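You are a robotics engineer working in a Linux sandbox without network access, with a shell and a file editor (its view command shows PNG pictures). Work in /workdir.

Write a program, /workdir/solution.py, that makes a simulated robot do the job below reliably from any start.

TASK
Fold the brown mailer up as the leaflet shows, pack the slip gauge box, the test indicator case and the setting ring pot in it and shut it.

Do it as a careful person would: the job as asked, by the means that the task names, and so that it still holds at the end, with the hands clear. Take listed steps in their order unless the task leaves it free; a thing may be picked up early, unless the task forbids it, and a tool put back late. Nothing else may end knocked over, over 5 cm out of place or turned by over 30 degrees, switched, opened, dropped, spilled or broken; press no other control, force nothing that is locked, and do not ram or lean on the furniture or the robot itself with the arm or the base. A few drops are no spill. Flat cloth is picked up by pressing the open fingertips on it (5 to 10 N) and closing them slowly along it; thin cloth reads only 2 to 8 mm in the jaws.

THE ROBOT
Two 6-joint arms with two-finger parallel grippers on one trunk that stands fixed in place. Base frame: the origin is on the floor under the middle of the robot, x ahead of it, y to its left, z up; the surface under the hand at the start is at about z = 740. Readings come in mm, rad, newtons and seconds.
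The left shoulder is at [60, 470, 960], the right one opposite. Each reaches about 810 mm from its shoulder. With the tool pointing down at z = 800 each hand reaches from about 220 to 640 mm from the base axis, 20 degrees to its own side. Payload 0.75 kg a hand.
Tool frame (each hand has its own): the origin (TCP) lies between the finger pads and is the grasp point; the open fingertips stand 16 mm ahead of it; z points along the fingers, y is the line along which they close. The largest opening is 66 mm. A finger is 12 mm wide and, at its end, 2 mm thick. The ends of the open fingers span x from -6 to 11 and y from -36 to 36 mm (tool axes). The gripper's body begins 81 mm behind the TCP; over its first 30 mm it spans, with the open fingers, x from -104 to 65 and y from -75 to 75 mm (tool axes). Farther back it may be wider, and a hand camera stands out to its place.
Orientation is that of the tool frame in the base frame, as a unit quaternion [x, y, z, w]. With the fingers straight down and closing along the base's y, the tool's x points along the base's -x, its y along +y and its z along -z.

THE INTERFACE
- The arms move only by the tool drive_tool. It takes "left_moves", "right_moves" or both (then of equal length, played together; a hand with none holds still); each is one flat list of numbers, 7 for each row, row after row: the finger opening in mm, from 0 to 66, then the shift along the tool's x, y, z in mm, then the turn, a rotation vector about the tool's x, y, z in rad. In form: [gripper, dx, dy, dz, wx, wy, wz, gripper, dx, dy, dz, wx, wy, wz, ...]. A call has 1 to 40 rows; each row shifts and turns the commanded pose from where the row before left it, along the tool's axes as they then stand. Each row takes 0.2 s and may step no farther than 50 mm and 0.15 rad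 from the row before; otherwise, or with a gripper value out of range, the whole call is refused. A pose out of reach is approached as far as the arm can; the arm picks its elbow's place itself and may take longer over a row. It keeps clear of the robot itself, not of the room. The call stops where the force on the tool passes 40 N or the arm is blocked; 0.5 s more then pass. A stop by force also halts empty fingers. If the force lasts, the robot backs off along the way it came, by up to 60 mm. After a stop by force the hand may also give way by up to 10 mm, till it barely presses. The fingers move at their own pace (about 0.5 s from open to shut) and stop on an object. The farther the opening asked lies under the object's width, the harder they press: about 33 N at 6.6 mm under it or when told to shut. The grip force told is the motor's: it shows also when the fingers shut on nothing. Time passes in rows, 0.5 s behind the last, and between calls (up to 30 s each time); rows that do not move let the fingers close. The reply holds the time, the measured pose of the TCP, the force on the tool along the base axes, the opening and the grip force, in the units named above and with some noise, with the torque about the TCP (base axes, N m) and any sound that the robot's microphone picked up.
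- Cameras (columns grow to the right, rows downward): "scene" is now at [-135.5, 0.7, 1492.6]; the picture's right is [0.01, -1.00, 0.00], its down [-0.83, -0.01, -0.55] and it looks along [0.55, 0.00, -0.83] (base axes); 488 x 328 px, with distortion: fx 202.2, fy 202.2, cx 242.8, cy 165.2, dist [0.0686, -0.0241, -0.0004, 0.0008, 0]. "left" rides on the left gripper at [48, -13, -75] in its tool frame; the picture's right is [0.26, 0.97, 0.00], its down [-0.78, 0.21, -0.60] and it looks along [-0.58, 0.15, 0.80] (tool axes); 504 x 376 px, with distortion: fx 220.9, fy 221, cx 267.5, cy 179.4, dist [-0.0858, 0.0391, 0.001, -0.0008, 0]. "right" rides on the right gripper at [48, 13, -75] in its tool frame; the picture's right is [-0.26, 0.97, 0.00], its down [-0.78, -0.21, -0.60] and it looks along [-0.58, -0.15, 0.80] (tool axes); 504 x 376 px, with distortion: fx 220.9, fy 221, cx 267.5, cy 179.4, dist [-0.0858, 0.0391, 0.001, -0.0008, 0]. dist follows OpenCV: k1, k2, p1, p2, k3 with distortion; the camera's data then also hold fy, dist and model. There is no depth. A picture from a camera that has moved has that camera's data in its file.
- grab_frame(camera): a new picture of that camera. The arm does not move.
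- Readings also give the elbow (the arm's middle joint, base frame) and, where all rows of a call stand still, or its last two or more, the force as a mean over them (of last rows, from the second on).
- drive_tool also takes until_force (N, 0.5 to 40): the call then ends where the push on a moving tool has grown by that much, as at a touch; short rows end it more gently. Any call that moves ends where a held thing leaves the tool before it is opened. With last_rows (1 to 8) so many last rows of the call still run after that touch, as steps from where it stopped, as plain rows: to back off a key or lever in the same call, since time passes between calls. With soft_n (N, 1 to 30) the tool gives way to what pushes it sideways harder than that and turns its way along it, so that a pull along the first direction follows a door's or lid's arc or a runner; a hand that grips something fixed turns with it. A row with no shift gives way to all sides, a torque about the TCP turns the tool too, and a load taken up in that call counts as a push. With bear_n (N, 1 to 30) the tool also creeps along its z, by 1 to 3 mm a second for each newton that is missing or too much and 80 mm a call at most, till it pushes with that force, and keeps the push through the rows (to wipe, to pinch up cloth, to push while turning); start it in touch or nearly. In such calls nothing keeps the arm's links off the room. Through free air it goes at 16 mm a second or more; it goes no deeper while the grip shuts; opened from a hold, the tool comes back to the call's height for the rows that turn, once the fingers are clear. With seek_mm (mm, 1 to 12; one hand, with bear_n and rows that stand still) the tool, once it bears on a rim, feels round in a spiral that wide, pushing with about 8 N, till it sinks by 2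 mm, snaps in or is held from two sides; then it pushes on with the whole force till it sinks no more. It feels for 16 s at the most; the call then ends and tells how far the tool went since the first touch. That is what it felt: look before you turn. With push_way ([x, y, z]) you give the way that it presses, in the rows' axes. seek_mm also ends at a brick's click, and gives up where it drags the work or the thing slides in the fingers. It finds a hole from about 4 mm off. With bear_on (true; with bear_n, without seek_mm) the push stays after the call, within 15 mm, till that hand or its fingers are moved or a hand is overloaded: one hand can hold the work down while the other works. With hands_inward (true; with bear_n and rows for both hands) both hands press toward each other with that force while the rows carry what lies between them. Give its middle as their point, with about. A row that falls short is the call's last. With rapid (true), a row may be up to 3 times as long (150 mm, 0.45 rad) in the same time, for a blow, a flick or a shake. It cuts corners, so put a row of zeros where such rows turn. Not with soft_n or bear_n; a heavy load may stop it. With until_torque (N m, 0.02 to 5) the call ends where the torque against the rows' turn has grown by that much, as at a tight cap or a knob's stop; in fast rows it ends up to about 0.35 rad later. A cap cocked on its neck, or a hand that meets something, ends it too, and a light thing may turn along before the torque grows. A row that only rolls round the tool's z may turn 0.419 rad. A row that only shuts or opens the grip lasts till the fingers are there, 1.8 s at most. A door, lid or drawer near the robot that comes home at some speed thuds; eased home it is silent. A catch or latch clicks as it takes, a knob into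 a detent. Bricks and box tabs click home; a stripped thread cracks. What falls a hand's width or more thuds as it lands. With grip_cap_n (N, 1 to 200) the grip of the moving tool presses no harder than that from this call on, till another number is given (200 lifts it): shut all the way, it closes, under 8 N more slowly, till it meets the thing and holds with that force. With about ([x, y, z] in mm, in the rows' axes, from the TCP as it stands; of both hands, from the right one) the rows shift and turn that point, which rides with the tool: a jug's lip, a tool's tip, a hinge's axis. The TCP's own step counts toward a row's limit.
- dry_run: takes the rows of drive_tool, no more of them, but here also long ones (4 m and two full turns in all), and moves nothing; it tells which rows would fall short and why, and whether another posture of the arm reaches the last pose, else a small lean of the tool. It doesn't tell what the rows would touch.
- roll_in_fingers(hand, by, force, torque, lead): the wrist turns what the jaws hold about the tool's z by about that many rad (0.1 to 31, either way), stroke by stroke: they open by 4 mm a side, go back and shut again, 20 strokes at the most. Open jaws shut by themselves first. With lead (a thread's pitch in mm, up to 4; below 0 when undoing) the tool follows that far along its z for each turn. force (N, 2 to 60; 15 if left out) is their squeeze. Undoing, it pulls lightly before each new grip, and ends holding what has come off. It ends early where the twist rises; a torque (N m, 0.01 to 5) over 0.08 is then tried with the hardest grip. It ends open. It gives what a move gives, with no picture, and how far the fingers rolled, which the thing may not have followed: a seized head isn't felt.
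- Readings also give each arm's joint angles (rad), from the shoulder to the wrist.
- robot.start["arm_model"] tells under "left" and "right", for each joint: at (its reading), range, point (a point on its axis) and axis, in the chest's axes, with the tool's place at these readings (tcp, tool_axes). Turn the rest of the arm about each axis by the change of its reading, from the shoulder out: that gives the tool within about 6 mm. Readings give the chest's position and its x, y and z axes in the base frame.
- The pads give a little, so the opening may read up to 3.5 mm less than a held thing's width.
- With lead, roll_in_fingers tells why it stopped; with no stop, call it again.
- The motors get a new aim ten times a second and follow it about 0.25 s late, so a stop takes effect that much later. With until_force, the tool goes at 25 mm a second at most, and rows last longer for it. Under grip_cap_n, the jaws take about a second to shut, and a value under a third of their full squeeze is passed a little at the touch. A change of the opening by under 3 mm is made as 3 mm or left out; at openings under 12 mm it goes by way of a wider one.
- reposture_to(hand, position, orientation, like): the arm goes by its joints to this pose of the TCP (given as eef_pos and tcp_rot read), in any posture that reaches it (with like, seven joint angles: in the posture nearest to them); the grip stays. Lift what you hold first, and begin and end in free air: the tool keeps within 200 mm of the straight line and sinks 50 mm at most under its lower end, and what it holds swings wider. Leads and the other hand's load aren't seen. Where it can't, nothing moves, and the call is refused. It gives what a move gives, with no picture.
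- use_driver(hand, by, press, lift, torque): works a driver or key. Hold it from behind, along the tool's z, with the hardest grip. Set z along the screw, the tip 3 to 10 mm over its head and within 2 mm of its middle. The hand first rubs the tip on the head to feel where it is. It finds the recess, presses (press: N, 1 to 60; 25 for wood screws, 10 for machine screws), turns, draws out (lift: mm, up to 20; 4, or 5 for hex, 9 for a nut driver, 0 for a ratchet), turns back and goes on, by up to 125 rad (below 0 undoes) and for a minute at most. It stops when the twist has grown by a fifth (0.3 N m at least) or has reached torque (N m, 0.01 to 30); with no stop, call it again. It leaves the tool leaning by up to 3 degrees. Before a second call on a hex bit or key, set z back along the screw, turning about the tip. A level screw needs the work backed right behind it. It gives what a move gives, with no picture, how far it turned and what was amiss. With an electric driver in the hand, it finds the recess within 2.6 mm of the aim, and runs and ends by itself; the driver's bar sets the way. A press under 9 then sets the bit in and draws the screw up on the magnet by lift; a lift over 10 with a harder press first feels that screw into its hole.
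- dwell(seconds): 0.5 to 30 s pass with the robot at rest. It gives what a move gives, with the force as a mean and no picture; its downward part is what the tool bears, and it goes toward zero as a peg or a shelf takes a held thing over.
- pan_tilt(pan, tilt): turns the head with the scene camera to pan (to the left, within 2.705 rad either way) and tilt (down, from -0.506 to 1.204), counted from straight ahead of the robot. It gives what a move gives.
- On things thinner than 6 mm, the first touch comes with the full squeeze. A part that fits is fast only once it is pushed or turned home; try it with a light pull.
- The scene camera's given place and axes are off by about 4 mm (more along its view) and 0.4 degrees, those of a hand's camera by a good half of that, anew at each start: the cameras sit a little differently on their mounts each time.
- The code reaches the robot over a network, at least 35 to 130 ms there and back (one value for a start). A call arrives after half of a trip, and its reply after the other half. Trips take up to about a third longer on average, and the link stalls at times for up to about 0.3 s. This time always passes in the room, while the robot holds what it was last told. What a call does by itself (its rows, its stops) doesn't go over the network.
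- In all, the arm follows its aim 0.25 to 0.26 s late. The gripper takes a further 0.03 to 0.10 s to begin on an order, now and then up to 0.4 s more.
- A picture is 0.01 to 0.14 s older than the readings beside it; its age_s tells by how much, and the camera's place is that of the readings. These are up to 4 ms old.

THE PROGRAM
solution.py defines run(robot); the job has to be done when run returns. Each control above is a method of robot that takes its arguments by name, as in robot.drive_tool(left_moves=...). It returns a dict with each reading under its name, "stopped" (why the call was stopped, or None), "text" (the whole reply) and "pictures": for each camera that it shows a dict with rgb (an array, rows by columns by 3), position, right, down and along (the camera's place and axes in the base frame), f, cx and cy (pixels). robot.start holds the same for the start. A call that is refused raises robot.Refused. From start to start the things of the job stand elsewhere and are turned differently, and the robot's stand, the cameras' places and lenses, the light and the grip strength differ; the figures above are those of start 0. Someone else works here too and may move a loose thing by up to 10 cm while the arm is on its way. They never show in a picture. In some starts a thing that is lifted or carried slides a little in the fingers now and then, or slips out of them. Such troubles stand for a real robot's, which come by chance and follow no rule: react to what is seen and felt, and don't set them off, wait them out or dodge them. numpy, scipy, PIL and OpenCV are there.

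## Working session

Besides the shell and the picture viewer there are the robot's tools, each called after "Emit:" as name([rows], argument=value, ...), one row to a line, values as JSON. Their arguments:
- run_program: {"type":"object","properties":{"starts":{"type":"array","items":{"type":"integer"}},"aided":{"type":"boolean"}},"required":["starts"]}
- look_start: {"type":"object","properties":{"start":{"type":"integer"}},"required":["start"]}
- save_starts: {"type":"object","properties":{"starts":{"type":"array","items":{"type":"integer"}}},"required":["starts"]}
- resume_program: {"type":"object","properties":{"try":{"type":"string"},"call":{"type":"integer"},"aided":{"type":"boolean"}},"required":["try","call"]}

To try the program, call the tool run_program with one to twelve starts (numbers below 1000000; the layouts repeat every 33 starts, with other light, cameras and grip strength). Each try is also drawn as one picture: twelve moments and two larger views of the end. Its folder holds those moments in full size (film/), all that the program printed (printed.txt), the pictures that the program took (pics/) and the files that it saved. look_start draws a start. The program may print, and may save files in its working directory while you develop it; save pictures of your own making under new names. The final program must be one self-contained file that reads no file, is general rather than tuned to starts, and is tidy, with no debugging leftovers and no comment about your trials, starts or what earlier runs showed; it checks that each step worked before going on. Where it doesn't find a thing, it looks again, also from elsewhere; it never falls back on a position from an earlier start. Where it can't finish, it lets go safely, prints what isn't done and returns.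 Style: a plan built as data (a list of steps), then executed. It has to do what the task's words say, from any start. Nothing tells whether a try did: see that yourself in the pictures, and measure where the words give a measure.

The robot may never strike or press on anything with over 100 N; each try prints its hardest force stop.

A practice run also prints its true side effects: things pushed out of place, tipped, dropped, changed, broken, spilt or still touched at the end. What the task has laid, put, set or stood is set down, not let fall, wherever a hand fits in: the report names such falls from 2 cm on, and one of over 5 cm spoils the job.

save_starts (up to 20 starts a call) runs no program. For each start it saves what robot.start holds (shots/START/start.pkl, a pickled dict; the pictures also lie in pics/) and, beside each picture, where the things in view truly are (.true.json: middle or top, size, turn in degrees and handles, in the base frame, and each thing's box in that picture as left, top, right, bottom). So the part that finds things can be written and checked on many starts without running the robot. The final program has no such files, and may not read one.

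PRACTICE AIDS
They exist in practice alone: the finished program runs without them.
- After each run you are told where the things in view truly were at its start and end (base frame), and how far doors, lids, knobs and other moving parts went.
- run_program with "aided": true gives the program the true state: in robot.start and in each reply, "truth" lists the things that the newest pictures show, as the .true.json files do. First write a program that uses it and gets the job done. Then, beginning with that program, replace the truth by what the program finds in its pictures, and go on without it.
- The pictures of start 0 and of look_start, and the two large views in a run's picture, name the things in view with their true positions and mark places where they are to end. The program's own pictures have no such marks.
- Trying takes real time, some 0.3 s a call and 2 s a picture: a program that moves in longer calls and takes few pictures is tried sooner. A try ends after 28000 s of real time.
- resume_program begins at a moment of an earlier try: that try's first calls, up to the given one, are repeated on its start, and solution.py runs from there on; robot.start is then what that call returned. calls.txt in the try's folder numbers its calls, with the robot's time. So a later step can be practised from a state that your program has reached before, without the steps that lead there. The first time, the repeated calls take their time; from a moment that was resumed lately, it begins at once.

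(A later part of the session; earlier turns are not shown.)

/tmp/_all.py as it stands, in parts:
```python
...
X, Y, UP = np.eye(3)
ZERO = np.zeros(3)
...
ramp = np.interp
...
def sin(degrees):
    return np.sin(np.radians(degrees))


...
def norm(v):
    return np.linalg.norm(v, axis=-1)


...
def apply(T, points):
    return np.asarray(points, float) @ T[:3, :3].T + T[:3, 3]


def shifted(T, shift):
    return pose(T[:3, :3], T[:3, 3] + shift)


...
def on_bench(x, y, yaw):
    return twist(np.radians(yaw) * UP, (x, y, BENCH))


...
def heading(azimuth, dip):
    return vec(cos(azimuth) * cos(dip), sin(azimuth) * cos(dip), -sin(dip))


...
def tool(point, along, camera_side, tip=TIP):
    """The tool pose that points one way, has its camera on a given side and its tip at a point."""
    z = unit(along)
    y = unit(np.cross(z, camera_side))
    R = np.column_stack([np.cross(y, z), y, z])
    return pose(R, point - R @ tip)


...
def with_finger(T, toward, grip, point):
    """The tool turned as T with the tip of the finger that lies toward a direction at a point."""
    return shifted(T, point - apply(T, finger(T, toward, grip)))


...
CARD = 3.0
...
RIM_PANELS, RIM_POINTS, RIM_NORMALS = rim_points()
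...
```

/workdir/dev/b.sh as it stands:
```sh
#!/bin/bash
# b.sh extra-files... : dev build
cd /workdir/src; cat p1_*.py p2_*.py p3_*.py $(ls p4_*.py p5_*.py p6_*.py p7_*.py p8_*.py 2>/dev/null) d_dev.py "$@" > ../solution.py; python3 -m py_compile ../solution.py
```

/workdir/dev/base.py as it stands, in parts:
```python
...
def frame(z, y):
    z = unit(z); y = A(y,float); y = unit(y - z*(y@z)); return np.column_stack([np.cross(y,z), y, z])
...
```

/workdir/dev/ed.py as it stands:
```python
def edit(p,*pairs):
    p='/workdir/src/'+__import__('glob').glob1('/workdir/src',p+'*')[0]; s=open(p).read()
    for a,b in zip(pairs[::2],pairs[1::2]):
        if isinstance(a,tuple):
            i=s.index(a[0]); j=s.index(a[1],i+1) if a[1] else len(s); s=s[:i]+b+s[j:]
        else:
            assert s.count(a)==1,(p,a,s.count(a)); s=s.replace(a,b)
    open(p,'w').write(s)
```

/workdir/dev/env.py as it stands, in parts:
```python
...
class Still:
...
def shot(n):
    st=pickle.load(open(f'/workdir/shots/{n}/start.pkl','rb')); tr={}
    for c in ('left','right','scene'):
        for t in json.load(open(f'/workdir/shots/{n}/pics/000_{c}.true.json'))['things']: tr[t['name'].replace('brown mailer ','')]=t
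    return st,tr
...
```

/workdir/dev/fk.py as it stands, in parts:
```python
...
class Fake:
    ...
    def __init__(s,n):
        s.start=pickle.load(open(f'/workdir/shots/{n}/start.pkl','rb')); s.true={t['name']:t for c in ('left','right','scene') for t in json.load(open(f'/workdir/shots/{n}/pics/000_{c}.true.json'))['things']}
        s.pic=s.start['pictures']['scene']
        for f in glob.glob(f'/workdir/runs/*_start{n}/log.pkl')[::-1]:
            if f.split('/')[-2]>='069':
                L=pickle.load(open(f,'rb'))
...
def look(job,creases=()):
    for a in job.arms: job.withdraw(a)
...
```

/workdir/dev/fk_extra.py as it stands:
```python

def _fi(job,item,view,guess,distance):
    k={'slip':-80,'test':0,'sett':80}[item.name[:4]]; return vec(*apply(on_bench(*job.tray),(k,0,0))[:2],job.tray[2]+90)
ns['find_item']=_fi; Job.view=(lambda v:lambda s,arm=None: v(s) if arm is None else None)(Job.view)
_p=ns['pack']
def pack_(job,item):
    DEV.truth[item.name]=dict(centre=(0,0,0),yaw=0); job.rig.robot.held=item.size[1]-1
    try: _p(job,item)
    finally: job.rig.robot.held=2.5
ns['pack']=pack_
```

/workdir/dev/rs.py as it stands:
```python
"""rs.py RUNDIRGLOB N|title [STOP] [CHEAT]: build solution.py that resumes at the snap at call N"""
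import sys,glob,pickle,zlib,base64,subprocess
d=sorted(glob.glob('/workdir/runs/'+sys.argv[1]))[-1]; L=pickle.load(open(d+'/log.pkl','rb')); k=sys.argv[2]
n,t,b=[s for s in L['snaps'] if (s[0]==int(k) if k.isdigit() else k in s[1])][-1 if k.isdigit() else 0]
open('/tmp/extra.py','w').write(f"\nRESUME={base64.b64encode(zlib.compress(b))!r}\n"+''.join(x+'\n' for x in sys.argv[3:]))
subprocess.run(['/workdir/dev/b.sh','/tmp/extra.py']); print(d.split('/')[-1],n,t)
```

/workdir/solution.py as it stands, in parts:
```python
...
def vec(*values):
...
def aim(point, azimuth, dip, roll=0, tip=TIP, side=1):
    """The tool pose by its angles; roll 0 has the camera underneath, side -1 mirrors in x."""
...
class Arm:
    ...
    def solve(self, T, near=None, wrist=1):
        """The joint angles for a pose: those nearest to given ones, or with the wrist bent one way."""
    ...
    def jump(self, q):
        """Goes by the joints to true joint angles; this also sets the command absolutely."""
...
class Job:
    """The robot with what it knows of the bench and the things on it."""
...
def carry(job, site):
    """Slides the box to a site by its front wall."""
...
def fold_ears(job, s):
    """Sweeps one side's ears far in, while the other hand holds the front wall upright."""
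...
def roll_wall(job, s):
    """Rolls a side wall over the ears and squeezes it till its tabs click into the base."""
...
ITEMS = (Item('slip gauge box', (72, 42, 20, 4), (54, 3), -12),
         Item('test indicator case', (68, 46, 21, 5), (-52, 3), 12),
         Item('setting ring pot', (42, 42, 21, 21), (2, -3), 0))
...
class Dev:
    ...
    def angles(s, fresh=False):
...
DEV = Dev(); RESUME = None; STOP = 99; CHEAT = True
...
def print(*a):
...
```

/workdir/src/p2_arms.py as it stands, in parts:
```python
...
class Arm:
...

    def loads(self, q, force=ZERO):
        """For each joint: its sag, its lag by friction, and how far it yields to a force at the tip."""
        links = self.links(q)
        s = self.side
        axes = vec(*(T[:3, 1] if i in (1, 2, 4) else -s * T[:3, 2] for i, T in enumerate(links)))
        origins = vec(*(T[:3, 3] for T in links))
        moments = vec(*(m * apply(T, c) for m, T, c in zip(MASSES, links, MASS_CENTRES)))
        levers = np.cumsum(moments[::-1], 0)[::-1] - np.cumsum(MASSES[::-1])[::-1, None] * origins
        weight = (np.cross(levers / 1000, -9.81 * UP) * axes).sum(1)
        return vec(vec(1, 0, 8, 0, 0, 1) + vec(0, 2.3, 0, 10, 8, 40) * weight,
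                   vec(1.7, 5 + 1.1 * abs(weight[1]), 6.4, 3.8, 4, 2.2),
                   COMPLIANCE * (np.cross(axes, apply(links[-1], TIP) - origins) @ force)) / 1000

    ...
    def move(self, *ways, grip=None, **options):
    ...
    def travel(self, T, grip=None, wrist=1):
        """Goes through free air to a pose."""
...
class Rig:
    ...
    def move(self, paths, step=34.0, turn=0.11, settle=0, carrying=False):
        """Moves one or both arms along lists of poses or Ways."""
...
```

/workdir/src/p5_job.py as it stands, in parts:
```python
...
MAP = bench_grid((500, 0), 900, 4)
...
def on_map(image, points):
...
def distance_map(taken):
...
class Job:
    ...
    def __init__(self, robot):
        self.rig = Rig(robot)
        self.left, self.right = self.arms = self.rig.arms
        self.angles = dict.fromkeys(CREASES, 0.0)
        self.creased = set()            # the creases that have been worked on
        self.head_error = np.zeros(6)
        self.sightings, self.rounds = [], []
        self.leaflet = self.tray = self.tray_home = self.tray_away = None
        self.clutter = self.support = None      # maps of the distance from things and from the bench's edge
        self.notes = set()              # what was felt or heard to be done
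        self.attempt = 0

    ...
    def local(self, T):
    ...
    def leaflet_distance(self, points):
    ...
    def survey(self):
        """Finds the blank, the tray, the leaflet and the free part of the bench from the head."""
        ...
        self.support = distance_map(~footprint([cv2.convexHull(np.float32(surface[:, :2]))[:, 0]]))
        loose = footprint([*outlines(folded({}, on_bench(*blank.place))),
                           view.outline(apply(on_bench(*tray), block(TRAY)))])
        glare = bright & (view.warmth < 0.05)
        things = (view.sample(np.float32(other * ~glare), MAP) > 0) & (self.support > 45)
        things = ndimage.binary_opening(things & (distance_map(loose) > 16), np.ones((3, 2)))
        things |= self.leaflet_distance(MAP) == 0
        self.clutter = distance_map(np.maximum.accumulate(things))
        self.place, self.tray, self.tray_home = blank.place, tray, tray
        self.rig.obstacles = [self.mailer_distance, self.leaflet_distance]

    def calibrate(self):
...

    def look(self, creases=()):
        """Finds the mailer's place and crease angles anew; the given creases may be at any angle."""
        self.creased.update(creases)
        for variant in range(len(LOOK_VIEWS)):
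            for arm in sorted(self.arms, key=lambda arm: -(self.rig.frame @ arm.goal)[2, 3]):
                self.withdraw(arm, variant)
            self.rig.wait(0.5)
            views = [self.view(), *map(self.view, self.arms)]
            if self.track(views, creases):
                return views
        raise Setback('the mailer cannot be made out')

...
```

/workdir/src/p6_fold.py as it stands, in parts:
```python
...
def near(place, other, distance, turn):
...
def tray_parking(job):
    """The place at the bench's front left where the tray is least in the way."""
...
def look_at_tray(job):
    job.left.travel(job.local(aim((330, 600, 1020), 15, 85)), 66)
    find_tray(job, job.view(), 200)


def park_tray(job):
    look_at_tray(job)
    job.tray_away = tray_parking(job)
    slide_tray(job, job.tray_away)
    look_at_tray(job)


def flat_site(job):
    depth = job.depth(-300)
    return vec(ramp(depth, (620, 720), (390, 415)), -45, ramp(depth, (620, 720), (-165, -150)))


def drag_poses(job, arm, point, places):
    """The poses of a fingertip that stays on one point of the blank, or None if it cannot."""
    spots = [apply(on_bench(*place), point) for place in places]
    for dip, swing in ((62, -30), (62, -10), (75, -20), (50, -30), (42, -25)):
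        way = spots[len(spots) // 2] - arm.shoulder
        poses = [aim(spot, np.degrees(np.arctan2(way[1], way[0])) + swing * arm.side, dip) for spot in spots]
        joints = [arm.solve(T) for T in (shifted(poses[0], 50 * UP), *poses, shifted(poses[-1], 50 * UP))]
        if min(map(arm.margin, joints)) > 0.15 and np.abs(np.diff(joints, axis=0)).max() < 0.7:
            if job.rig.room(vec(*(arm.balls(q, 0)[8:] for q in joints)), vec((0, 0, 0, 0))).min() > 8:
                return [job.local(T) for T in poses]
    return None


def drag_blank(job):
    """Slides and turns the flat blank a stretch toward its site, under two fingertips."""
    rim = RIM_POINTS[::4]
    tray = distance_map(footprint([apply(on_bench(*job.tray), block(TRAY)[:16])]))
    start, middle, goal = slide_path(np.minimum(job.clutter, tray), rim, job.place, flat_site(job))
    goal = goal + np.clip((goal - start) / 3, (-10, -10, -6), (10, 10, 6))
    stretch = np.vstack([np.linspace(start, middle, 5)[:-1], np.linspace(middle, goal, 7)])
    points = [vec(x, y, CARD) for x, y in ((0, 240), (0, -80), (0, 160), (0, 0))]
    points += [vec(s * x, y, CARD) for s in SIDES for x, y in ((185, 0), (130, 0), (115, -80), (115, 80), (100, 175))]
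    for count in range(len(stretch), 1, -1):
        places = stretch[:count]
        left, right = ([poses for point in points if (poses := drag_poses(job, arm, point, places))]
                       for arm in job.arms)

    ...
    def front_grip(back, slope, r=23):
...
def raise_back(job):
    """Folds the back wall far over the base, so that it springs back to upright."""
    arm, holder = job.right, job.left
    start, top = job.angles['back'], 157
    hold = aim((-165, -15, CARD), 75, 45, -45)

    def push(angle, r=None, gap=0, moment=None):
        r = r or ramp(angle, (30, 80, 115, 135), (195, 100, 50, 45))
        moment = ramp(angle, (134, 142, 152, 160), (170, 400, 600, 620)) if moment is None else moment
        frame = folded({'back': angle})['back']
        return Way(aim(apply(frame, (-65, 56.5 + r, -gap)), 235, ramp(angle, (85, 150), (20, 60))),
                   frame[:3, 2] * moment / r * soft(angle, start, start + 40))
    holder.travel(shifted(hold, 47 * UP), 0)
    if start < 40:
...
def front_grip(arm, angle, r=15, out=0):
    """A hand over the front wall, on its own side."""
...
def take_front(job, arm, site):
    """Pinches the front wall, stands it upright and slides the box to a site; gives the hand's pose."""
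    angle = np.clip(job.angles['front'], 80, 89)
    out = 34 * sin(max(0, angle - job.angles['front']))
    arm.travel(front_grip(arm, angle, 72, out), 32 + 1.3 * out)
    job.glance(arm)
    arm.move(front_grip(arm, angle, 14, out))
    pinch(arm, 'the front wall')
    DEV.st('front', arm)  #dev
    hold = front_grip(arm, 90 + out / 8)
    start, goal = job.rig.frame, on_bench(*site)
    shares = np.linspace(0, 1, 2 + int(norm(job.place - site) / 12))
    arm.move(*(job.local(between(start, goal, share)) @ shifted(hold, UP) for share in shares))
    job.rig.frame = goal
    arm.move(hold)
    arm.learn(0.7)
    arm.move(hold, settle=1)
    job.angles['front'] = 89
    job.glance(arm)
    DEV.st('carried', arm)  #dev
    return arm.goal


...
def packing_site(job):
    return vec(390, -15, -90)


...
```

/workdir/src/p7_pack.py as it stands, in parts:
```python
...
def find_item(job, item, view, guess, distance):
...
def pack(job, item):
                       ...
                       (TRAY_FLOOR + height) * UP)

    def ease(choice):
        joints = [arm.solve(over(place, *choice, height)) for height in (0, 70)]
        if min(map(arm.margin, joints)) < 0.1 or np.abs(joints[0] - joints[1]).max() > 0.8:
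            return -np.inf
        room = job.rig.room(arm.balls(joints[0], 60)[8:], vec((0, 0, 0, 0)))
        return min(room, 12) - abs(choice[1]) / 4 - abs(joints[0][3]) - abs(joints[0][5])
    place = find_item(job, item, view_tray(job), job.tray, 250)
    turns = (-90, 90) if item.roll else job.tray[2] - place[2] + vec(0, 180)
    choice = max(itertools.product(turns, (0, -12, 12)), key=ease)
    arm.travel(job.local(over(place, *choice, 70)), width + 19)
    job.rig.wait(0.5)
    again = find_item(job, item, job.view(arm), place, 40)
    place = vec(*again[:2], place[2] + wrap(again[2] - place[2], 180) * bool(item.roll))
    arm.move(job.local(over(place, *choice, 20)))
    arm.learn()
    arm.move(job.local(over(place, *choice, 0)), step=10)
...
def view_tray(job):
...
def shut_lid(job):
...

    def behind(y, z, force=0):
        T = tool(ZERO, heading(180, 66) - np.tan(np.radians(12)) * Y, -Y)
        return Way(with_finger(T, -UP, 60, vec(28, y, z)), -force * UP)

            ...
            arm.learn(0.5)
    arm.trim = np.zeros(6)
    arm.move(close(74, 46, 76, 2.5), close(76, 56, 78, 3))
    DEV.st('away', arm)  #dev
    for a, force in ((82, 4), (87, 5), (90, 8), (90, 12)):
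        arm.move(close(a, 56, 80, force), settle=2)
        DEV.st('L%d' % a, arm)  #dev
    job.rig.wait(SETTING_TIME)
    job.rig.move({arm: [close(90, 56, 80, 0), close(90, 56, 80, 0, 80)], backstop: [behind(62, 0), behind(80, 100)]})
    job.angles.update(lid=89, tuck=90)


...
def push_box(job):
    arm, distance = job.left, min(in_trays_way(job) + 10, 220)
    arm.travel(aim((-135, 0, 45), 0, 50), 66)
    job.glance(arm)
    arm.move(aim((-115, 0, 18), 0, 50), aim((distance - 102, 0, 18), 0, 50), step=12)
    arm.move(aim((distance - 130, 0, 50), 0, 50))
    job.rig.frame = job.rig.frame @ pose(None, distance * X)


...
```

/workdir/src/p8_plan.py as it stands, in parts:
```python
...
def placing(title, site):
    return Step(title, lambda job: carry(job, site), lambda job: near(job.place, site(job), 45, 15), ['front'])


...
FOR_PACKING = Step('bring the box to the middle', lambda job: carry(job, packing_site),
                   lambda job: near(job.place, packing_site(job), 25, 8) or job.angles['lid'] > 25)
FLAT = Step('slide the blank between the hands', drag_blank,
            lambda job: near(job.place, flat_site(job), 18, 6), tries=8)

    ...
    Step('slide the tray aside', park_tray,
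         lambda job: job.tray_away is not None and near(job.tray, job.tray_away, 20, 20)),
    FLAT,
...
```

```bash
cd /workdir; sed -i "s/__import__('glob').glob1('\/workdir\/src',p+'\*')\[0\]/__import__('glob').glob(p+'*',root_dir='\/workdir\/src')[0]/" dev/ed.py
cat > dev/grid.py <<'E'
"""grid.py: feasibility of steps over the site tolerances"""
import sys,traceback; args=sys.argv[1:]; sys.argv=['x']
exec(open('/workdir/dev/fk.py').read().split("v='-v'")[0])
def trial(depth,site,d,acts,angles={},notes=()):
    DEV.__init__(); F=Fake(14); j=Job(F); j.leaflet=vec(depth,0,0); j.rig.obstacles=[j.mailer_distance,j.leaflet_distance]; j.tray=j.tray_home=vec(390,360,0)
    j.place=site(j)+d; j.angles.update(angles); j.notes=set(notes); DEV.rig=j.rig; F.held=2.5
    for a in j.arms: a.jump(a.solve(aim((330,300*a.side,1020),15*a.side,85)))
    for nm,f in acts:
        DEV.tag=nm
        try: j.look(); f(j)
        except Setback as e:
            tb=[x for x in traceback.extract_tb(e.__traceback__) if x.filename.endswith('solution.py') and x.name not in ('move','commands','travel','route','follow','<lambda>','both')]
            print(depth,d,nm,e,[(x.name,x.line[:70]) for x in tb[-1:]]); break
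    w={k[0]+':'+k[1]:round(x) for k,x in F.worst.items() if x<(1 if k[1]!='lim' else 3)}
    if w: print(depth,d,w)
    for _,l in DEV.lines:
        if 'JUMP' in l: print(l)
W=dict(front=52,back=88); WALLS=dict(front=89,back=89,**{f'{s} {p}':90 for s in ('left','right') for p in ('front ear','back ear','outer','top','inner')})
D=lambda r,t:[vec(x,y,w) for x,y in ((r,0),(-r,0),(0,r),(0,-r)) for w in (-t,t)]
if 'flat' in args:
    for depth in (600,670,760):
        for d in D(18,6): trial(depth,flat_site,d,[('open',open_up),('back',raise_back),('turn',lambda j:carry(j,wall_site))])
if 'wall' in args:
    for depth in (600,760):
        for d in D(45,15): trial(depth,wall_site,d,[('el',lambda j:fold_ears(j,-1)),('er',lambda j:fold_ears(j,1)),('wr',lambda j:(j.angles.update(back=80),roll_wall(j,1))),('wl',lambda j:roll_wall(j,-1))],W)
if 'pack' in args:
    for d in D(25,8): trial(600,packing_site,d,[*((i.name[:4],lambda j,i=i:pack_(j,i)) for i in ITEMS),('tuck',fold_tuck),('wings',fold_wings),('shut',shut_lid)],WALLS,['left wall','right wall'])
E
(python3 dev/grid.py flat; python3 dev/grid.py wall) > /tmp/g1.txt 2>&1 & python3 dev/grid.py pack > /tmp/g2.txt 2>&1; wait; cut -c1-200 /tmp/g1.txt /tmp/g2.txt
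```

```text
600 [18.  0. -6.] back the left hand cannot reach [('raise_back', 'holder.travel(shifted(hold, 47 * UP), 0)')]
600 [18.  0.  6.] turn the left hand cannot follow its path [('take_front', 'arm.move(*(job.local(between(start, goal, share)) @ shifted(hold, UP) ')]
600 [18.  0.  6.] {'back:leaf': -17, 'back:bench': -6}
600 [-18.   0.  -6.] back the left hand cannot follow its path [('press', 'arm.move(shifted(T, 8 * UP))')]
600 [-18.   0.   6.] {'back:bench': -3}
600 [ 0. 18. -6.] back the left hand cannot follow its path [('press', 'arm.move(shifted(T, 8 * UP))')]
600 [ 0. 18. -6.] {'back:leaf': -15, 'back:lim': 2}
600 [ 0. 18.  6.] {'back:leaf': 0, 'back:bench': -3}
600 [  0. -18.  -6.] back the left hand cannot reach [('raise_back', 'holder.travel(shifted(hold, 47 * UP), 0)')]
600 [  0. -18.  -6.] {'open:lim': 1}
600 [  0. -18.   6.] turn the left hand cannot follow its path [('take_front', 'arm.move(*(job.local(between(start, goal, share)) @ shifted(hold, UP) ')]
600 [  0. -18.   6.] {'back:leaf': 1, 'back:bench': -6}
670 [18.  0. -6.] back the left hand cannot follow its path [('press', 'arm.move(shifted(T, 8 * UP))')]
670 [18.  0. -6.] {'back:lim': 1}
670 [18.  0.  6.] turn the left hand cannot follow its path [('take_front', 'arm.move(*(job.local(between(start, goal, share)) @ shifted(hold, UP) ')]
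670 [18.  0.  6.] {'back:bench': -4}
670 [-18.   0.  -6.] turn the left hand cannot follow its path [('take_front', 'arm.move(*(job.local(between(start, goal, share)) @ shifted(hold, UP) ')]
670 [-18.   0.  -6.] {'back:bench': -5}
670 [-18.   0.   6.] {'back:bench': -1}
670 [ 0. 18. -6.] turn the left hand cannot follow its path [('take_front', 'arm.move(*(job.local(between(start, goal, share)) @ shifted(hold, UP) ')]
670 [ 0. 18. -6.] {'back:lim': 2, 'back:bench': -6}
670 [ 0. 18.  6.] {'back:bench': -2}
670 [  0. -18.  -6.] back the left hand cannot follow its path [('press', 'arm.move(shifted(T, 8 * UP))')]
670 [  0. -18.  -6.] {'open:lim': 2}
670 [  0. -18.   6.] turn the left hand cannot follow its path [('take_front', 'arm.move(*(job.local(between(start, goal, share)) @ shifted(hold, UP) ')]
670 [  0. -18.   6.] {'back:bench': -4}
760 [18.  0. -6.] turn the left hand cannot follow its path [('take_front', 'arm.move(*(job.local(between(start, goal, share)) @ shifted(hold, UP) ')]
760 [18.  0. -6.] {'back:lim': 1, 'back:bench': -7}
760 [18.  0.  6.] back the right hand cannot reach [('raise_back', 'arm.travel(aim((-40, 290, under), 235, 20), 0)')]
760 [-18.   0.  -6.] {'back:bench': -4}
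760 [-18.   0.   6.] {'back:bench': 0}
760 [ 0. 18. -6.] {'back:bench': -4}
760 [ 0. 18.  6.] {'back:bench': -1}
760 [  0. -18.  -6.] turn the left hand cannot follow its path [('take_front', 'arm.move(*(job.local(between(start, goal, share)) @ shifted(hold, UP) ')]
760 [  0. -18.  -6.] {'open:lim': 3, 'back:bench': -7}
760 [  0. -18.   6.] {'back:bench': -3}
600 [-45.   0. -15.] el the right hand cannot reach [('take_front', 'arm.travel(front_grip(arm, angle, 72, out), 32 + 1.3 * out)')]
600 [  0.  45. -15.] el the right hand cannot reach [('take_front', 'arm.travel(front_grip(arm, angle, 72, out), 32 + 1.3 * out)')]
600 [  0. -45. -15.] {'el:lim': 2}
760 [-45.   0. -15.] el the right hand cannot reach [('take_front', 'arm.travel(front_grip(arm, angle, 72, out), 32 + 1.3 * out)')]
760 [  0.  45. -15.] {'el:lim': 1}
600 [25.  0.  8.] shut the right hand cannot reach [('shut_lid', 'backstop.travel(behind(80, 100).pose, 60)')]
600 [25.  0.  8.] {'slip:arms': -11}
600 [-25.   0.  -8.] {'wings:stand': -11}
600 [-25.   0.   8.] {'slip:arms': -5, 'wings:stand': -10}
600 [ 0. 25.  8.] shut the right hand cannot reach [('shut_lid', 'backstop.travel(behind(80, 100).pose, 60)')]
600 [ 0. 25.  8.] {'slip:arms': -8}
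600 [  0. -25.   8.] {'slip:arms': -9}
```

```bash
cd /workdir; cat > /tmp/b.py <<'E'
import sys; sys.argv=['x']
exec(open('/workdir/dev/fk.py').read().split("v='-v'")[0])
for n in range(33):
    DEV.__init__(); F=Fake(n); j=Job(F)
    try: j.survey(); print(n,j.leaflet,'d%.0f'%j.depth(-300),tray_parking(j),end=' | ' if n%2==0 else '\n')
    except Setback as e: print(n,e)
print()
for place in ((390,-45,-171),(390,-63,-165),(415,-45,-150),(433,-45,-144),(397,-27,-144)):
    j.place=place
    for az,dip,ro in ((75,45,-45),(75,45,0),(60,45,-45),(75,55,-45),(90,45,-45),(90,55,0)):
        q=j.left.solve(j.rig.frame@aim((-165,-15,3),az,dip,ro)); print(place,az,dip,ro,None if q is None else np.round(q*10))
E
python3 /tmp/b.py
```

```text
0 [ 770. -230.   -4.] d765 [390. 320.  90.] | 1 [ 635. -255.   -4.] d632 [345. 360. 180.]
2 [ 730. -285.    2.] d731 [390. 360. 180.] | 3 [ 685. -185.  -10.] d665 [350. 320. 180.]
4 [ 740. -280.   -2.] d739 [390. 360. 180.] | 5 [ 830. -225.    0.] d830 [390. 360.   0.]
6 [ 645. -145.  -16.] d601 [415. 240.   0.] | 7 [725.  15.  30.] d907 [385. 365. 180.]
8 [740. -35. -16.] d664 [390. 395.  90.] | 9 [705. -75.   6.] d729 [390. 360. 180.]
10 [880.  15. -20.] d765 [390. 360.   0.] | 11 [ 740. -295.  -18.] d738 [390. 310.   0.]
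12 [ 670. -150.  -10.] d644 [340. 360.   0.] | 13 [ 720. -280.  -12.] d716 [390. 295.  90.]
14 [670.   5.  -2.] d659 [335. 360. 180.] | 15 [ 790. -175.    4.] d799 [390. 295.  90.]
16 [ 665. -175.   16.] d701 [350. 360.   0.] | 17 [ 820. -100.   10.] d855 [390. 360.   0.]
18 [ 755. -295.   20.] d757 [390. 355.   0.] | 19 [745. -70.  12.] d794 [390. 360. 180.]
20 [895. -65.  -2.] d887 [350. 325.  90.] | 21 [ 670. -210.   10.] d686 [355. 360.   0.]
22 [845. -70.  10.] d886 [390. 360.   0.] | 23 [ 665. -120.  -10.] d633 [340. 370. 180.]
24 [805.  40.  10.] d865 [390. 360.   0.] | 25 [ 745. -295.    4.] d745 [390. 360. 180.]
26 [700. -35.   6.] d728 [335. 360. 180.] | 27 [ 665. -270.   -4.] d663 [330. 360.   0.]
28 [750.  20.   0.] d750 [390. 420.  90.] | 29 [ 700. -190.  -16.] d668 [390. 360. 180.]
30 [ 735. -215.   -2.] d732 [390. 360.   0.] | 31 [ 760. -150.    8.] d781 [390. 360.   0.]
32 [790. -40.  20.] d885 [380. 385. 180.] | 
(390, -45, -171) 75 45 -45 None
(390, -45, -171) 75 45 0 [  6.  14.   3.   8.  11. -13.]
(390, -45, -171) 60 45 -45 None
(390, -45, -171) 75 55 -45 None
(390, -45, -171) 90 45 -45 [ 6. 12.  8.  9.  7. -6.]
(390, -45, -171) 90 55 0 [  6.  12.   6.   5.   9. -10.]
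(390, -63, -165) 75 45 -45 [ 6. 12.  7.  8.  9. -6.]
(390, -63, -165) 75 45 0 [  6.  12.   7.   8.   9. -14.]
(390, -63, -165) 60 45 -45 None
(390, -63, -165) 75 55 -45 [ 6. 14.  4.  5. 11. -3.]
(390, -63, -165) 90 45 -45 [ 6. 11. 10.  9.  6. -5.]
(390, -63, -165) 90 55 0 [ 7. 12.  8.  5.  8. -9.]
(415, -45, -150) 75 45 -45 [ 5. 10. 12. 11.  6. -8.]
(415, -45, -150) 75 45 0 [  5.  10.  12.  11.   6. -16.]
(415, -45, -150) 60 45 -45 [ 5. 11.  9.  9.  9. -8.]
(415, -45, -150) 75 55 -45 [ 6. 10. 10.  6.  7. -4.]
(415, -45, -150) 90 45 -45 [ 6.  9. 13. 12.  3. -7.]
(415, -45, -150) 90 55 0 [ 6. 10. 12.  5.  5. -8.]
(433, -45, -144) 75 45 -45 [ 5. 10. 13. 11.  5. -8.]
(433, -45, -144) 75 45 0 [  5.  10.  13.  11.   5. -16.]
(433, -45, -144) 60 45 -45 [ 5. 11. 11. 10.  8. -8.]
(433, -45, -144) 75 55 -45 [ 6. 10. 11.  6.  6. -3.]
(433, -45, -144) 90 45 -45 [ 6.  9. 14. 12.  3. -7.]
(433, -45, -144) 90 55 0 [ 6.  9. 12.  4.  4. -7.]
(397, -27, -144) 75 45 -45 [  5.   9.  15.  13.   5. -10.]
(397, -27, -144) 75 45 0 [  5.   9.  15.  13.   5. -18.]
(397, -27, -144) 60 45 -45 [  5.   9.  13.  11.   7. -10.]
(397, -27, -144) 75 55 -45 [ 6.  9. 14.  8.  5. -5.]
(397, -27, -144) 90 45 -45 [  6.   8.  16.  17.   2. -12.]
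(397, -27, -144) 90 55 0 [ 6.  8. 15.  6.  3. -8.]
```

```bash
cd /workdir; python3 - <<'E'
exec(open('dev/ed.py').read())
edit('p2','''    def loads(self''','''    def can(self, *poses, wrist=1):
        """Whether the hand can go through poses one after the other, with some room at its joints."""
        joints = [self.solve(self.rig.frame @ T, wrist=wrist) for T in poses]
        return min(map(self.margin, joints)) > 0.08 and np.abs(np.diff(joints, axis=0)).max() < 1.5

    def loads(self''')
edit('p5',"self.tray_home = self.tray_away = None","self.tray_home = self.tray_away = self.flat_site = None",
'''    def look(self''','''    def stand_aside(self, arm):
        arm.travel(self.local(aim((330, 560 * arm.side, 1020), 15 * arm.side, 85)), 66)

    def look(self''',
"        self.place, self.tray, self.tray_home = blank.place, tray, tray\n","        self.place, self.tray, self.tray_home = blank.place, tray, tray\n        self.flat_site, self.tray_away = flat_site(self), tray_parking(self)\n")
edit('p6',"    job.left.travel(job.local(aim((330, 600, 1020), 15, 85)), 66)\n","    job.stand_aside(job.left)\n",
"    job.tray_away = tray_parking(job)\n","",
('def flat_site','def drag_poses'),'''def flat_site(job):
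    """Where the flat blank lies best for both hands, clear of the stand and the leaflet."""
    def cost(place):
        points = apply(on_bench(*place), RIM_POINTS[::3])
        lacks = (45 - on_map(job.clutter, points), 190 - points[:, 0])
        return (np.maximum(lacks, 0).max(1) ** 2).sum() / 8 + norm((place - (408, -42, -152)) * (0.5, 1, 2))
    options = itertools.product(range(384, 409, 4), range(-54, -23, 6), range(-164, -145, 3))
    return min(map(np.array, options), key=cost).astype(float)


''',"job.place, flat_site(job))\n    goal","job.place, job.flat_site)\n    goal",
"    hold = aim((-165, -15, CARD), 75, 45, -45)\n","    hold = aim((-165, -15, CARD), -73 - job.place[2], 45, -45)\n",
"""    angle = np.clip(job.angles['front'], 80, 89)
    out = 34 * sin(max(0, angle - job.angles['front']))
""","""    slopes = [a for a in (80, 85, 89) if a > job.angles['front'] - 3] or [89]
    angle = next((a for a in slopes if arm.can(front_grip(arm, a, 72), front_grip(arm, a))), 80)
    out = 34 * sin(max(0, angle - job.angles['front']))
""",
"""    hold = front_grip(arm, 90 + out / 8)
""","",
"""@ shifted(hold, UP) for share in shares))
    job.rig.frame = goal
    arm.move(hold)
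""","""@ shifted(front_grip(arm, angle), UP) for share in shares))
    job.rig.frame = goal
    hold = front_grip(arm, 90 + out / 8)
    arm.move(hold)
""")
edit('p7',"    place = find_item(job, item, view_tray(job), job.tray, 250)\n","    job.stand_aside(job.right)\n    place = find_item(job, item, view_tray(job), job.tray, 250)\n",
"    arm.travel(aim((-135, 0, 45), 0, 50), 66)\n","    job.stand_aside(job.right)\n    arm.travel(aim((-135, 0, 45), 0, 50), 66)\n",
"""    def behind(y, z, force=0):
        T = tool(ZERO, heading(180, 66) - np.tan(np.radians(12)) * Y, -Y)
""","""    def behind(y, z, force=0):
        T = tool(ZERO, heading(180, ramp(job.place[0], (390, 420), (64, 56))) - np.tan(np.radians(12)) * Y, -Y)
""","backstop.travel(behind(80, 100).pose, 60)","backstop.travel(behind(80, 70).pose, 60)","behind(62, 0), behind(80, 100)]","behind(62, 0), behind(80, 70)]")
edit('p8',"near(job.place, flat_site(job), 18, 6)","near(job.place, job.flat_site, 14, 5)","near(job.place, site(job), 45, 15)","near(job.place, site(job), 45, 10)",
"lambda job: job.tray_away is not None and near(","lambda job: near(","near(job.place, packing_site(job), 25, 8)","near(job.place, packing_site(job), 16, 5)")
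edit('p6',"vec(390, -15, -90)","vec(394, -15, -90)")
s=open('dev/grid.py').read()
s=s.replace("j.leaflet=vec(depth,0,0);","j.leaflet=vec(*depth); j.clutter=distance_map(j.leaflet_distance(MAP)==0);").replace("(600,670,760)","((645,-145,-16),(665,-175,16),(635,-255,-4),(670,5,-2),(800,0,0))").replace("D(18,6)","D(14,5)").replace("(600,760)","((645,-145,-16),(665,-175,16))").replace("D(45,15)","D(45,10)").replace("D(25,8): trial(600","D(18,6): trial((645,-145,-16)").replace("x<(1 if k[1]!='lim' else 3)","x<{'lim':3,'bench':-8}.get(k[1],1)")
open('dev/grid.py','w').write(s)
E
dev/b.sh; (python3 dev/grid.py flat) > /tmp/g1.txt 2>&1 & python3 dev/grid.py pack wall > /tmp/g2.txt 2>&1; wait; cut -c1-200 /tmp/g1.txt /tmp/g2.txt
```

```text
(645, -145, -16) [14.  0. -5.] {'back:leaf': -3}
(645, -145, -16) [14.  0.  5.] back the right hand has no clear way [('raise_back', 'arm.travel(aim((-40, 290, under), 235, 20), 0)')]
(645, -145, -16) [-14.   0.   5.] {'back:leaf': -27}
(645, -145, -16) [ 0. 14.  5.] {'back:leaf': -34}
(645, -145, -16) [  0. -14.   5.] {'back:leaf': -33}
(665, -175, 16) [14.  0.  5.] {'back:lim': 3}
(635, -255, -4) [14.  0.  5.] {'back:leaf': -34}
(635, -255, -4) [-14.   0.   5.] {'back:leaf': -9}
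(635, -255, -4) [ 0. 14.  5.] {'back:leaf': -21}
(635, -255, -4) [  0. -14.   5.] {'back:leaf': -23}
(645, -145, -16) [-45.   0. -10.] {'el:stand': -1}
(645, -145, -16) [18.  0.  6.] shut the right hand cannot reach [('shut_lid', 'backstop.travel(behind(80, 70).pose, 60)')]
(645, -145, -16) [-18.   0.  -6.] {'wings:stand': -1}
(645, -145, -16) [-18.   0.   6.] {'wings:stand': -1}
(645, -145, -16) [ 0. 18.  6.] shut the right hand cannot reach [('shut_lid', 'backstop.travel(behind(80, 70).pose, 60)')]
```

```bash
cd /workdir; python3 - <<'E'
exec(open('dev/ed.py').read())
edit('p6',"""        points = apply(on_bench(*place), RIM_POINTS[::3])
        lacks = (45 - on_map(job.clutter, points), 190 - points[:, 0])
""","""        points = apply(on_bench(*place), np.vstack([RIM_POINTS[::3], (-85, 335, 0), (-45, 400, 0)]))
        lacks = (45 - on_map(job.clutter, points), 190 - points[:, 0])
""")
edit('p7',"ramp(job.place[0], (390, 420), (64, 56))","ramp(job.place[0], (390, 420), (60, 48))")
E
dev/b.sh; (python3 dev/grid.py flat) > /tmp/g1.txt 2>&1 & python3 dev/grid.py pack > /tmp/g2.txt 2>&1; wait; cut -c1-200 /tmp/g1.txt /tmp/g2.txt; python3 dev/fk.py 14 28 3 31 6 16 1 11| cut -c1-250
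```

```text
(665, -175, 16) [14.  0.  5.] {'back:lim': 3}
(645, -145, -16) [18.  0.  6.] {'shut:lim': 2}
(645, -145, -16) [-18.   0.  -6.] {'wings:stand': -1}
(645, -145, -16) [-18.   0.   6.] {'wings:stand': -1}
(645, -145, -16) [ 0. 18.  6.] shut the right hand cannot reach [('shut_lid', 'backstop.travel(behind(80, 70).pose, 60)')]
14 t 656 leaf [670.   5.  -2.] tray [502.7 208.3 169.5] [335. 360. 180.] drags 2 {'back wall up:bench': -2, 'ight wall an:arms': 4, 'eft wall and:arms': 3, 'lip gauge bo:lim': 0}
28 t 698 leaf [750.  20.   0.] tray [432.7 255.   73.5] [390. 420.  90.] drags 2 {'back wall up:bench': -3, 'ight wall an:arms': 4, 'eft wall and:arms': 3, 'lip gauge bo:lim': 0}
3 t 697 leaf [ 685. -185.  -10.] tray [449.   12.3 176. ] [350. 320. 180.] drags 3 {'back wall up:bench': -3, 'ight wall an:arms': 4, 'eft wall and:arms': 3, 'lip gauge bo:lim': 0}
31 t 697 leaf [ 760. -150.    8.] tray [528.3  59.    5. ] [390. 360.   0.] drags 3 {'blank betwee:stand': -3, 'back wall up:bench': -4, 'ight wall an:arms': 4, 'eft wall and:arms': 3}
6 t 695 leaf [ 645. -145.  -16.] tray [276.3  26.3  -4.5] [415. 240.   0.] drags 3 {'back wall up:leaf': -34, 'back wall up:bench': 2, 'ight wall an:arms': 4, 'eft wall and:arms': 3}
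16 t 678 leaf [ 665. -175.   16.] tray [416.3 168.7   8. ] [350. 360.   0.] drags 2 {'back wall up:bench': -2, 'ight wall an:arms': 4, 'eft wall and:arms': 3}
1 t 697 leaf [ 635. -255.   -4.] tray [442.   84.7 171.5] [345. 360. 180.] drags 3 {'back wall up:bench': -3, 'ight wall an:arms': 4, 'eft wall and:arms': 3, 'lip gauge bo:lim': 0}
11 t 690 leaf [ 740. -295.  -18.] tray [421.   42.7   1.5] [390. 310.   0.] drags 3 {'back wall up:bench': -5, 'ight wall an:arms': 4, 'eft wall and:arms': 3}
```

```bash
cd /workdir; cat > /tmp/b.py <<'E'
exec(open('/workdir/dev/env.py').read())
st,tr=shot(14); j=Job(Still(st))
for place in ((394,3,-84),(394,-15,-90),(412,-15,-84),(380,-15,-96)):
    j.place=place
    for dip in (66,58,50):
      for cam in (-1,1):
        T = tool(ZERO, heading(180, dip) - np.tan(np.radians(12)) * Y, cam*Y)
        print(place,dip,cam,[(lambda q: None if q is None else np.round(q*10))(j.right.solve(j.rig.frame@with_finger(T, -UP, 60, vec(28, y, z)))) for y,z in ((80,70),(62,0))])
E
python3 /tmp/b.py; grep -n "def aim" -A4 dev/lib*.py dev/plan.py | head; grep -n "def lower" -A3 dev/*.py
```

```text
(394, 3, -84) 66 -1 [None, array([ 7., 13.,  4.,  5., 14.,  5.])]
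(394, 3, -84) 66 1 [None, array([  7.,  12.,   5.,   5.,  13., -27.])]
(394, 3, -84) 58 -1 [array([ 7., 12.,  4.,  6., 15.,  5.]), array([ 7., 12.,  7.,  6., 12.,  3.])]
(394, 3, -84) 58 1 [array([  7.,  11.,   5.,   6.,  14., -27.]), array([  7.,  11.,   8.,   6.,  12., -28.])]
(394, 3, -84) 50 -1 [array([ 6., 11.,  7.,  7., 13.,  3.]), array([ 6., 11.,  8.,  8., 11.,  1.])]
(394, 3, -84) 50 1 [array([  6.,  11.,   7.,   7.,  13., -29.]), array([  6.,  11.,   9.,   8.,  11., -30.])]
(394, -15, -90) 66 -1 [array([ 7., 11.,  6.,  5., 14.,  6.]), array([ 7., 11.,  8.,  5., 12.,  5.])]
(394, -15, -90) 66 1 [array([  7.,  10.,   7.,   5.,  14., -26.]), array([  7.,  11.,   9.,   5.,  12., -27.])]
(394, -15, -90) 58 -1 [array([ 6., 10.,  8.,  6., 12.,  4.]), array([ 7., 10., 10.,  7., 11.,  3.])]
(394, -15, -90) 58 1 [array([  6.,  10.,   9.,   6.,  12., -28.]), array([  7.,  10.,  10.,   7.,  10., -29.])]
(394, -15, -90) 50 -1 [array([ 6.,  9., 10.,  8., 11.,  2.]), array([ 6., 10., 11.,  9., 10.,  1.])]
(394, -15, -90) 50 1 [array([  6.,   9.,  10.,   8.,  11., -29.]), array([  6.,  10.,  11.,   9.,  10., -31.])]
(412, -15, -84) 66 -1 [None, array([ 7., 14.,  3.,  5., 15.,  5.])]
(412, -15, -84) 66 1 [None, array([  7.,  13.,   5.,   5.,  14., -27.])]
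(412, -15, -84) 58 -1 [None, array([ 6., 12.,  6.,  6., 13.,  3.])]
(412, -15, -84) 58 1 [array([  6.,  12.,   4.,   6.,  15., -27.]), array([  6.,  12.,   7.,   6.,  12., -29.])]
(412, -15, -84) 50 -1 [array([ 6., 11.,  6.,  7., 14.,  3.]), array([ 6., 11.,  8.,  8., 12.,  1.])]
(412, -15, -84) 50 1 [array([  6.,  11.,   7.,   7.,  13., -29.]), array([  6.,  11.,   9.,   8.,  12., -30.])]
(380, -15, -96) 66 -1 [array([ 7.,  9.,  9.,  5., 12.,  6.]), array([ 7., 10., 10.,  5., 10.,  5.])]
(380, -15, -96) 66 1 [array([  7.,   9.,  10.,   5.,  12., -26.]), array([  7.,  10.,  11.,   5.,  10., -26.])]
(380, -15, -96) 58 -1 [array([ 6.,  9., 11.,  6., 11.,  4.]), array([ 7.,  9., 12.,  7.,  9.,  3.])]
(380, -15, -96) 58 1 [array([  7.,   8.,  11.,   6.,  10., -27.]), array([  7.,   9.,  12.,   7.,   9., -29.])]
(380, -15, -96) 50 -1 [array([ 6.,  8., 12.,  8., 10.,  2.]), array([ 6.,  9., 13.,  9.,  8.,  0.])]
(380, -15, -96) 50 1 [array([  6.,   8.,  13.,   8.,  10., -29.]), array([  6.,   9.,  13.,  10.,   8., -31.])]
dev/lib2.py:6:def aim(p,az,el,roll=0,tip=TIP,s=1):
dev/lib2.py-7-    """tool points along (az,el); roll 0 = camera underneath; s=-1 mirrors in x"""
dev/lib2.py-8-    az = az if s>0 else 180-az; z = dirv(az,el); return tool([s*p[0],p[1],p[2]],z,rotv(z*D(roll*s))@dirv(az,el+90),tip)
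dev/lib2.py-9-def lower(az,el,roll,g,s=1): return A([3,-g/2*np.sign(aim((0,0,0),az,el,roll,s=s)[2,1]),16.])
dev/lib2.py-10-def park(b,s,g=0): return aim((190,-60,170),170,65,0,s=s)
dev/lib2.py:9:def lower(az,el,roll,g,s=1): return A([3,-g/2*np.sign(aim((0,0,0),az,el,roll,s=s)[2,1]),16.])
dev/lib2.py-10-def park(b,s,g=0): return aim((190,-60,170),170,65,0,s=s)
dev/lib2.py-11-def press(b,s,p,az=180,el=60,roll=0,f=20,up=60):
dev/lib2.py-12-    H = aim(p,az,el,roll,s=s); M(b,HAND[s],[sh(H,up*UP),sh(H,8*UP)],0); M(b,HAND[s],[H,(H,-f*UP)],step=4); return H
```

```bash
cd /workdir; sed -i 's/ramp(job.place\[0\], (390, 420), (60, 48))/52/; s/behind(80, 70)/behind(78, 60)/g' src/p7_pack.py; dev/b.sh; python3 dev/fk.py 14 | cut -c1-250
```

```text
14 t 656 leaf [670.   5.  -2.] tray [502.7 208.3 169.5] [335. 360. 180.] drags 2 {'back wall up:bench': -2, 'ight wall an:arms': 4, 'eft wall and:arms': 3, 'lip gauge bo:lim': 0}
```

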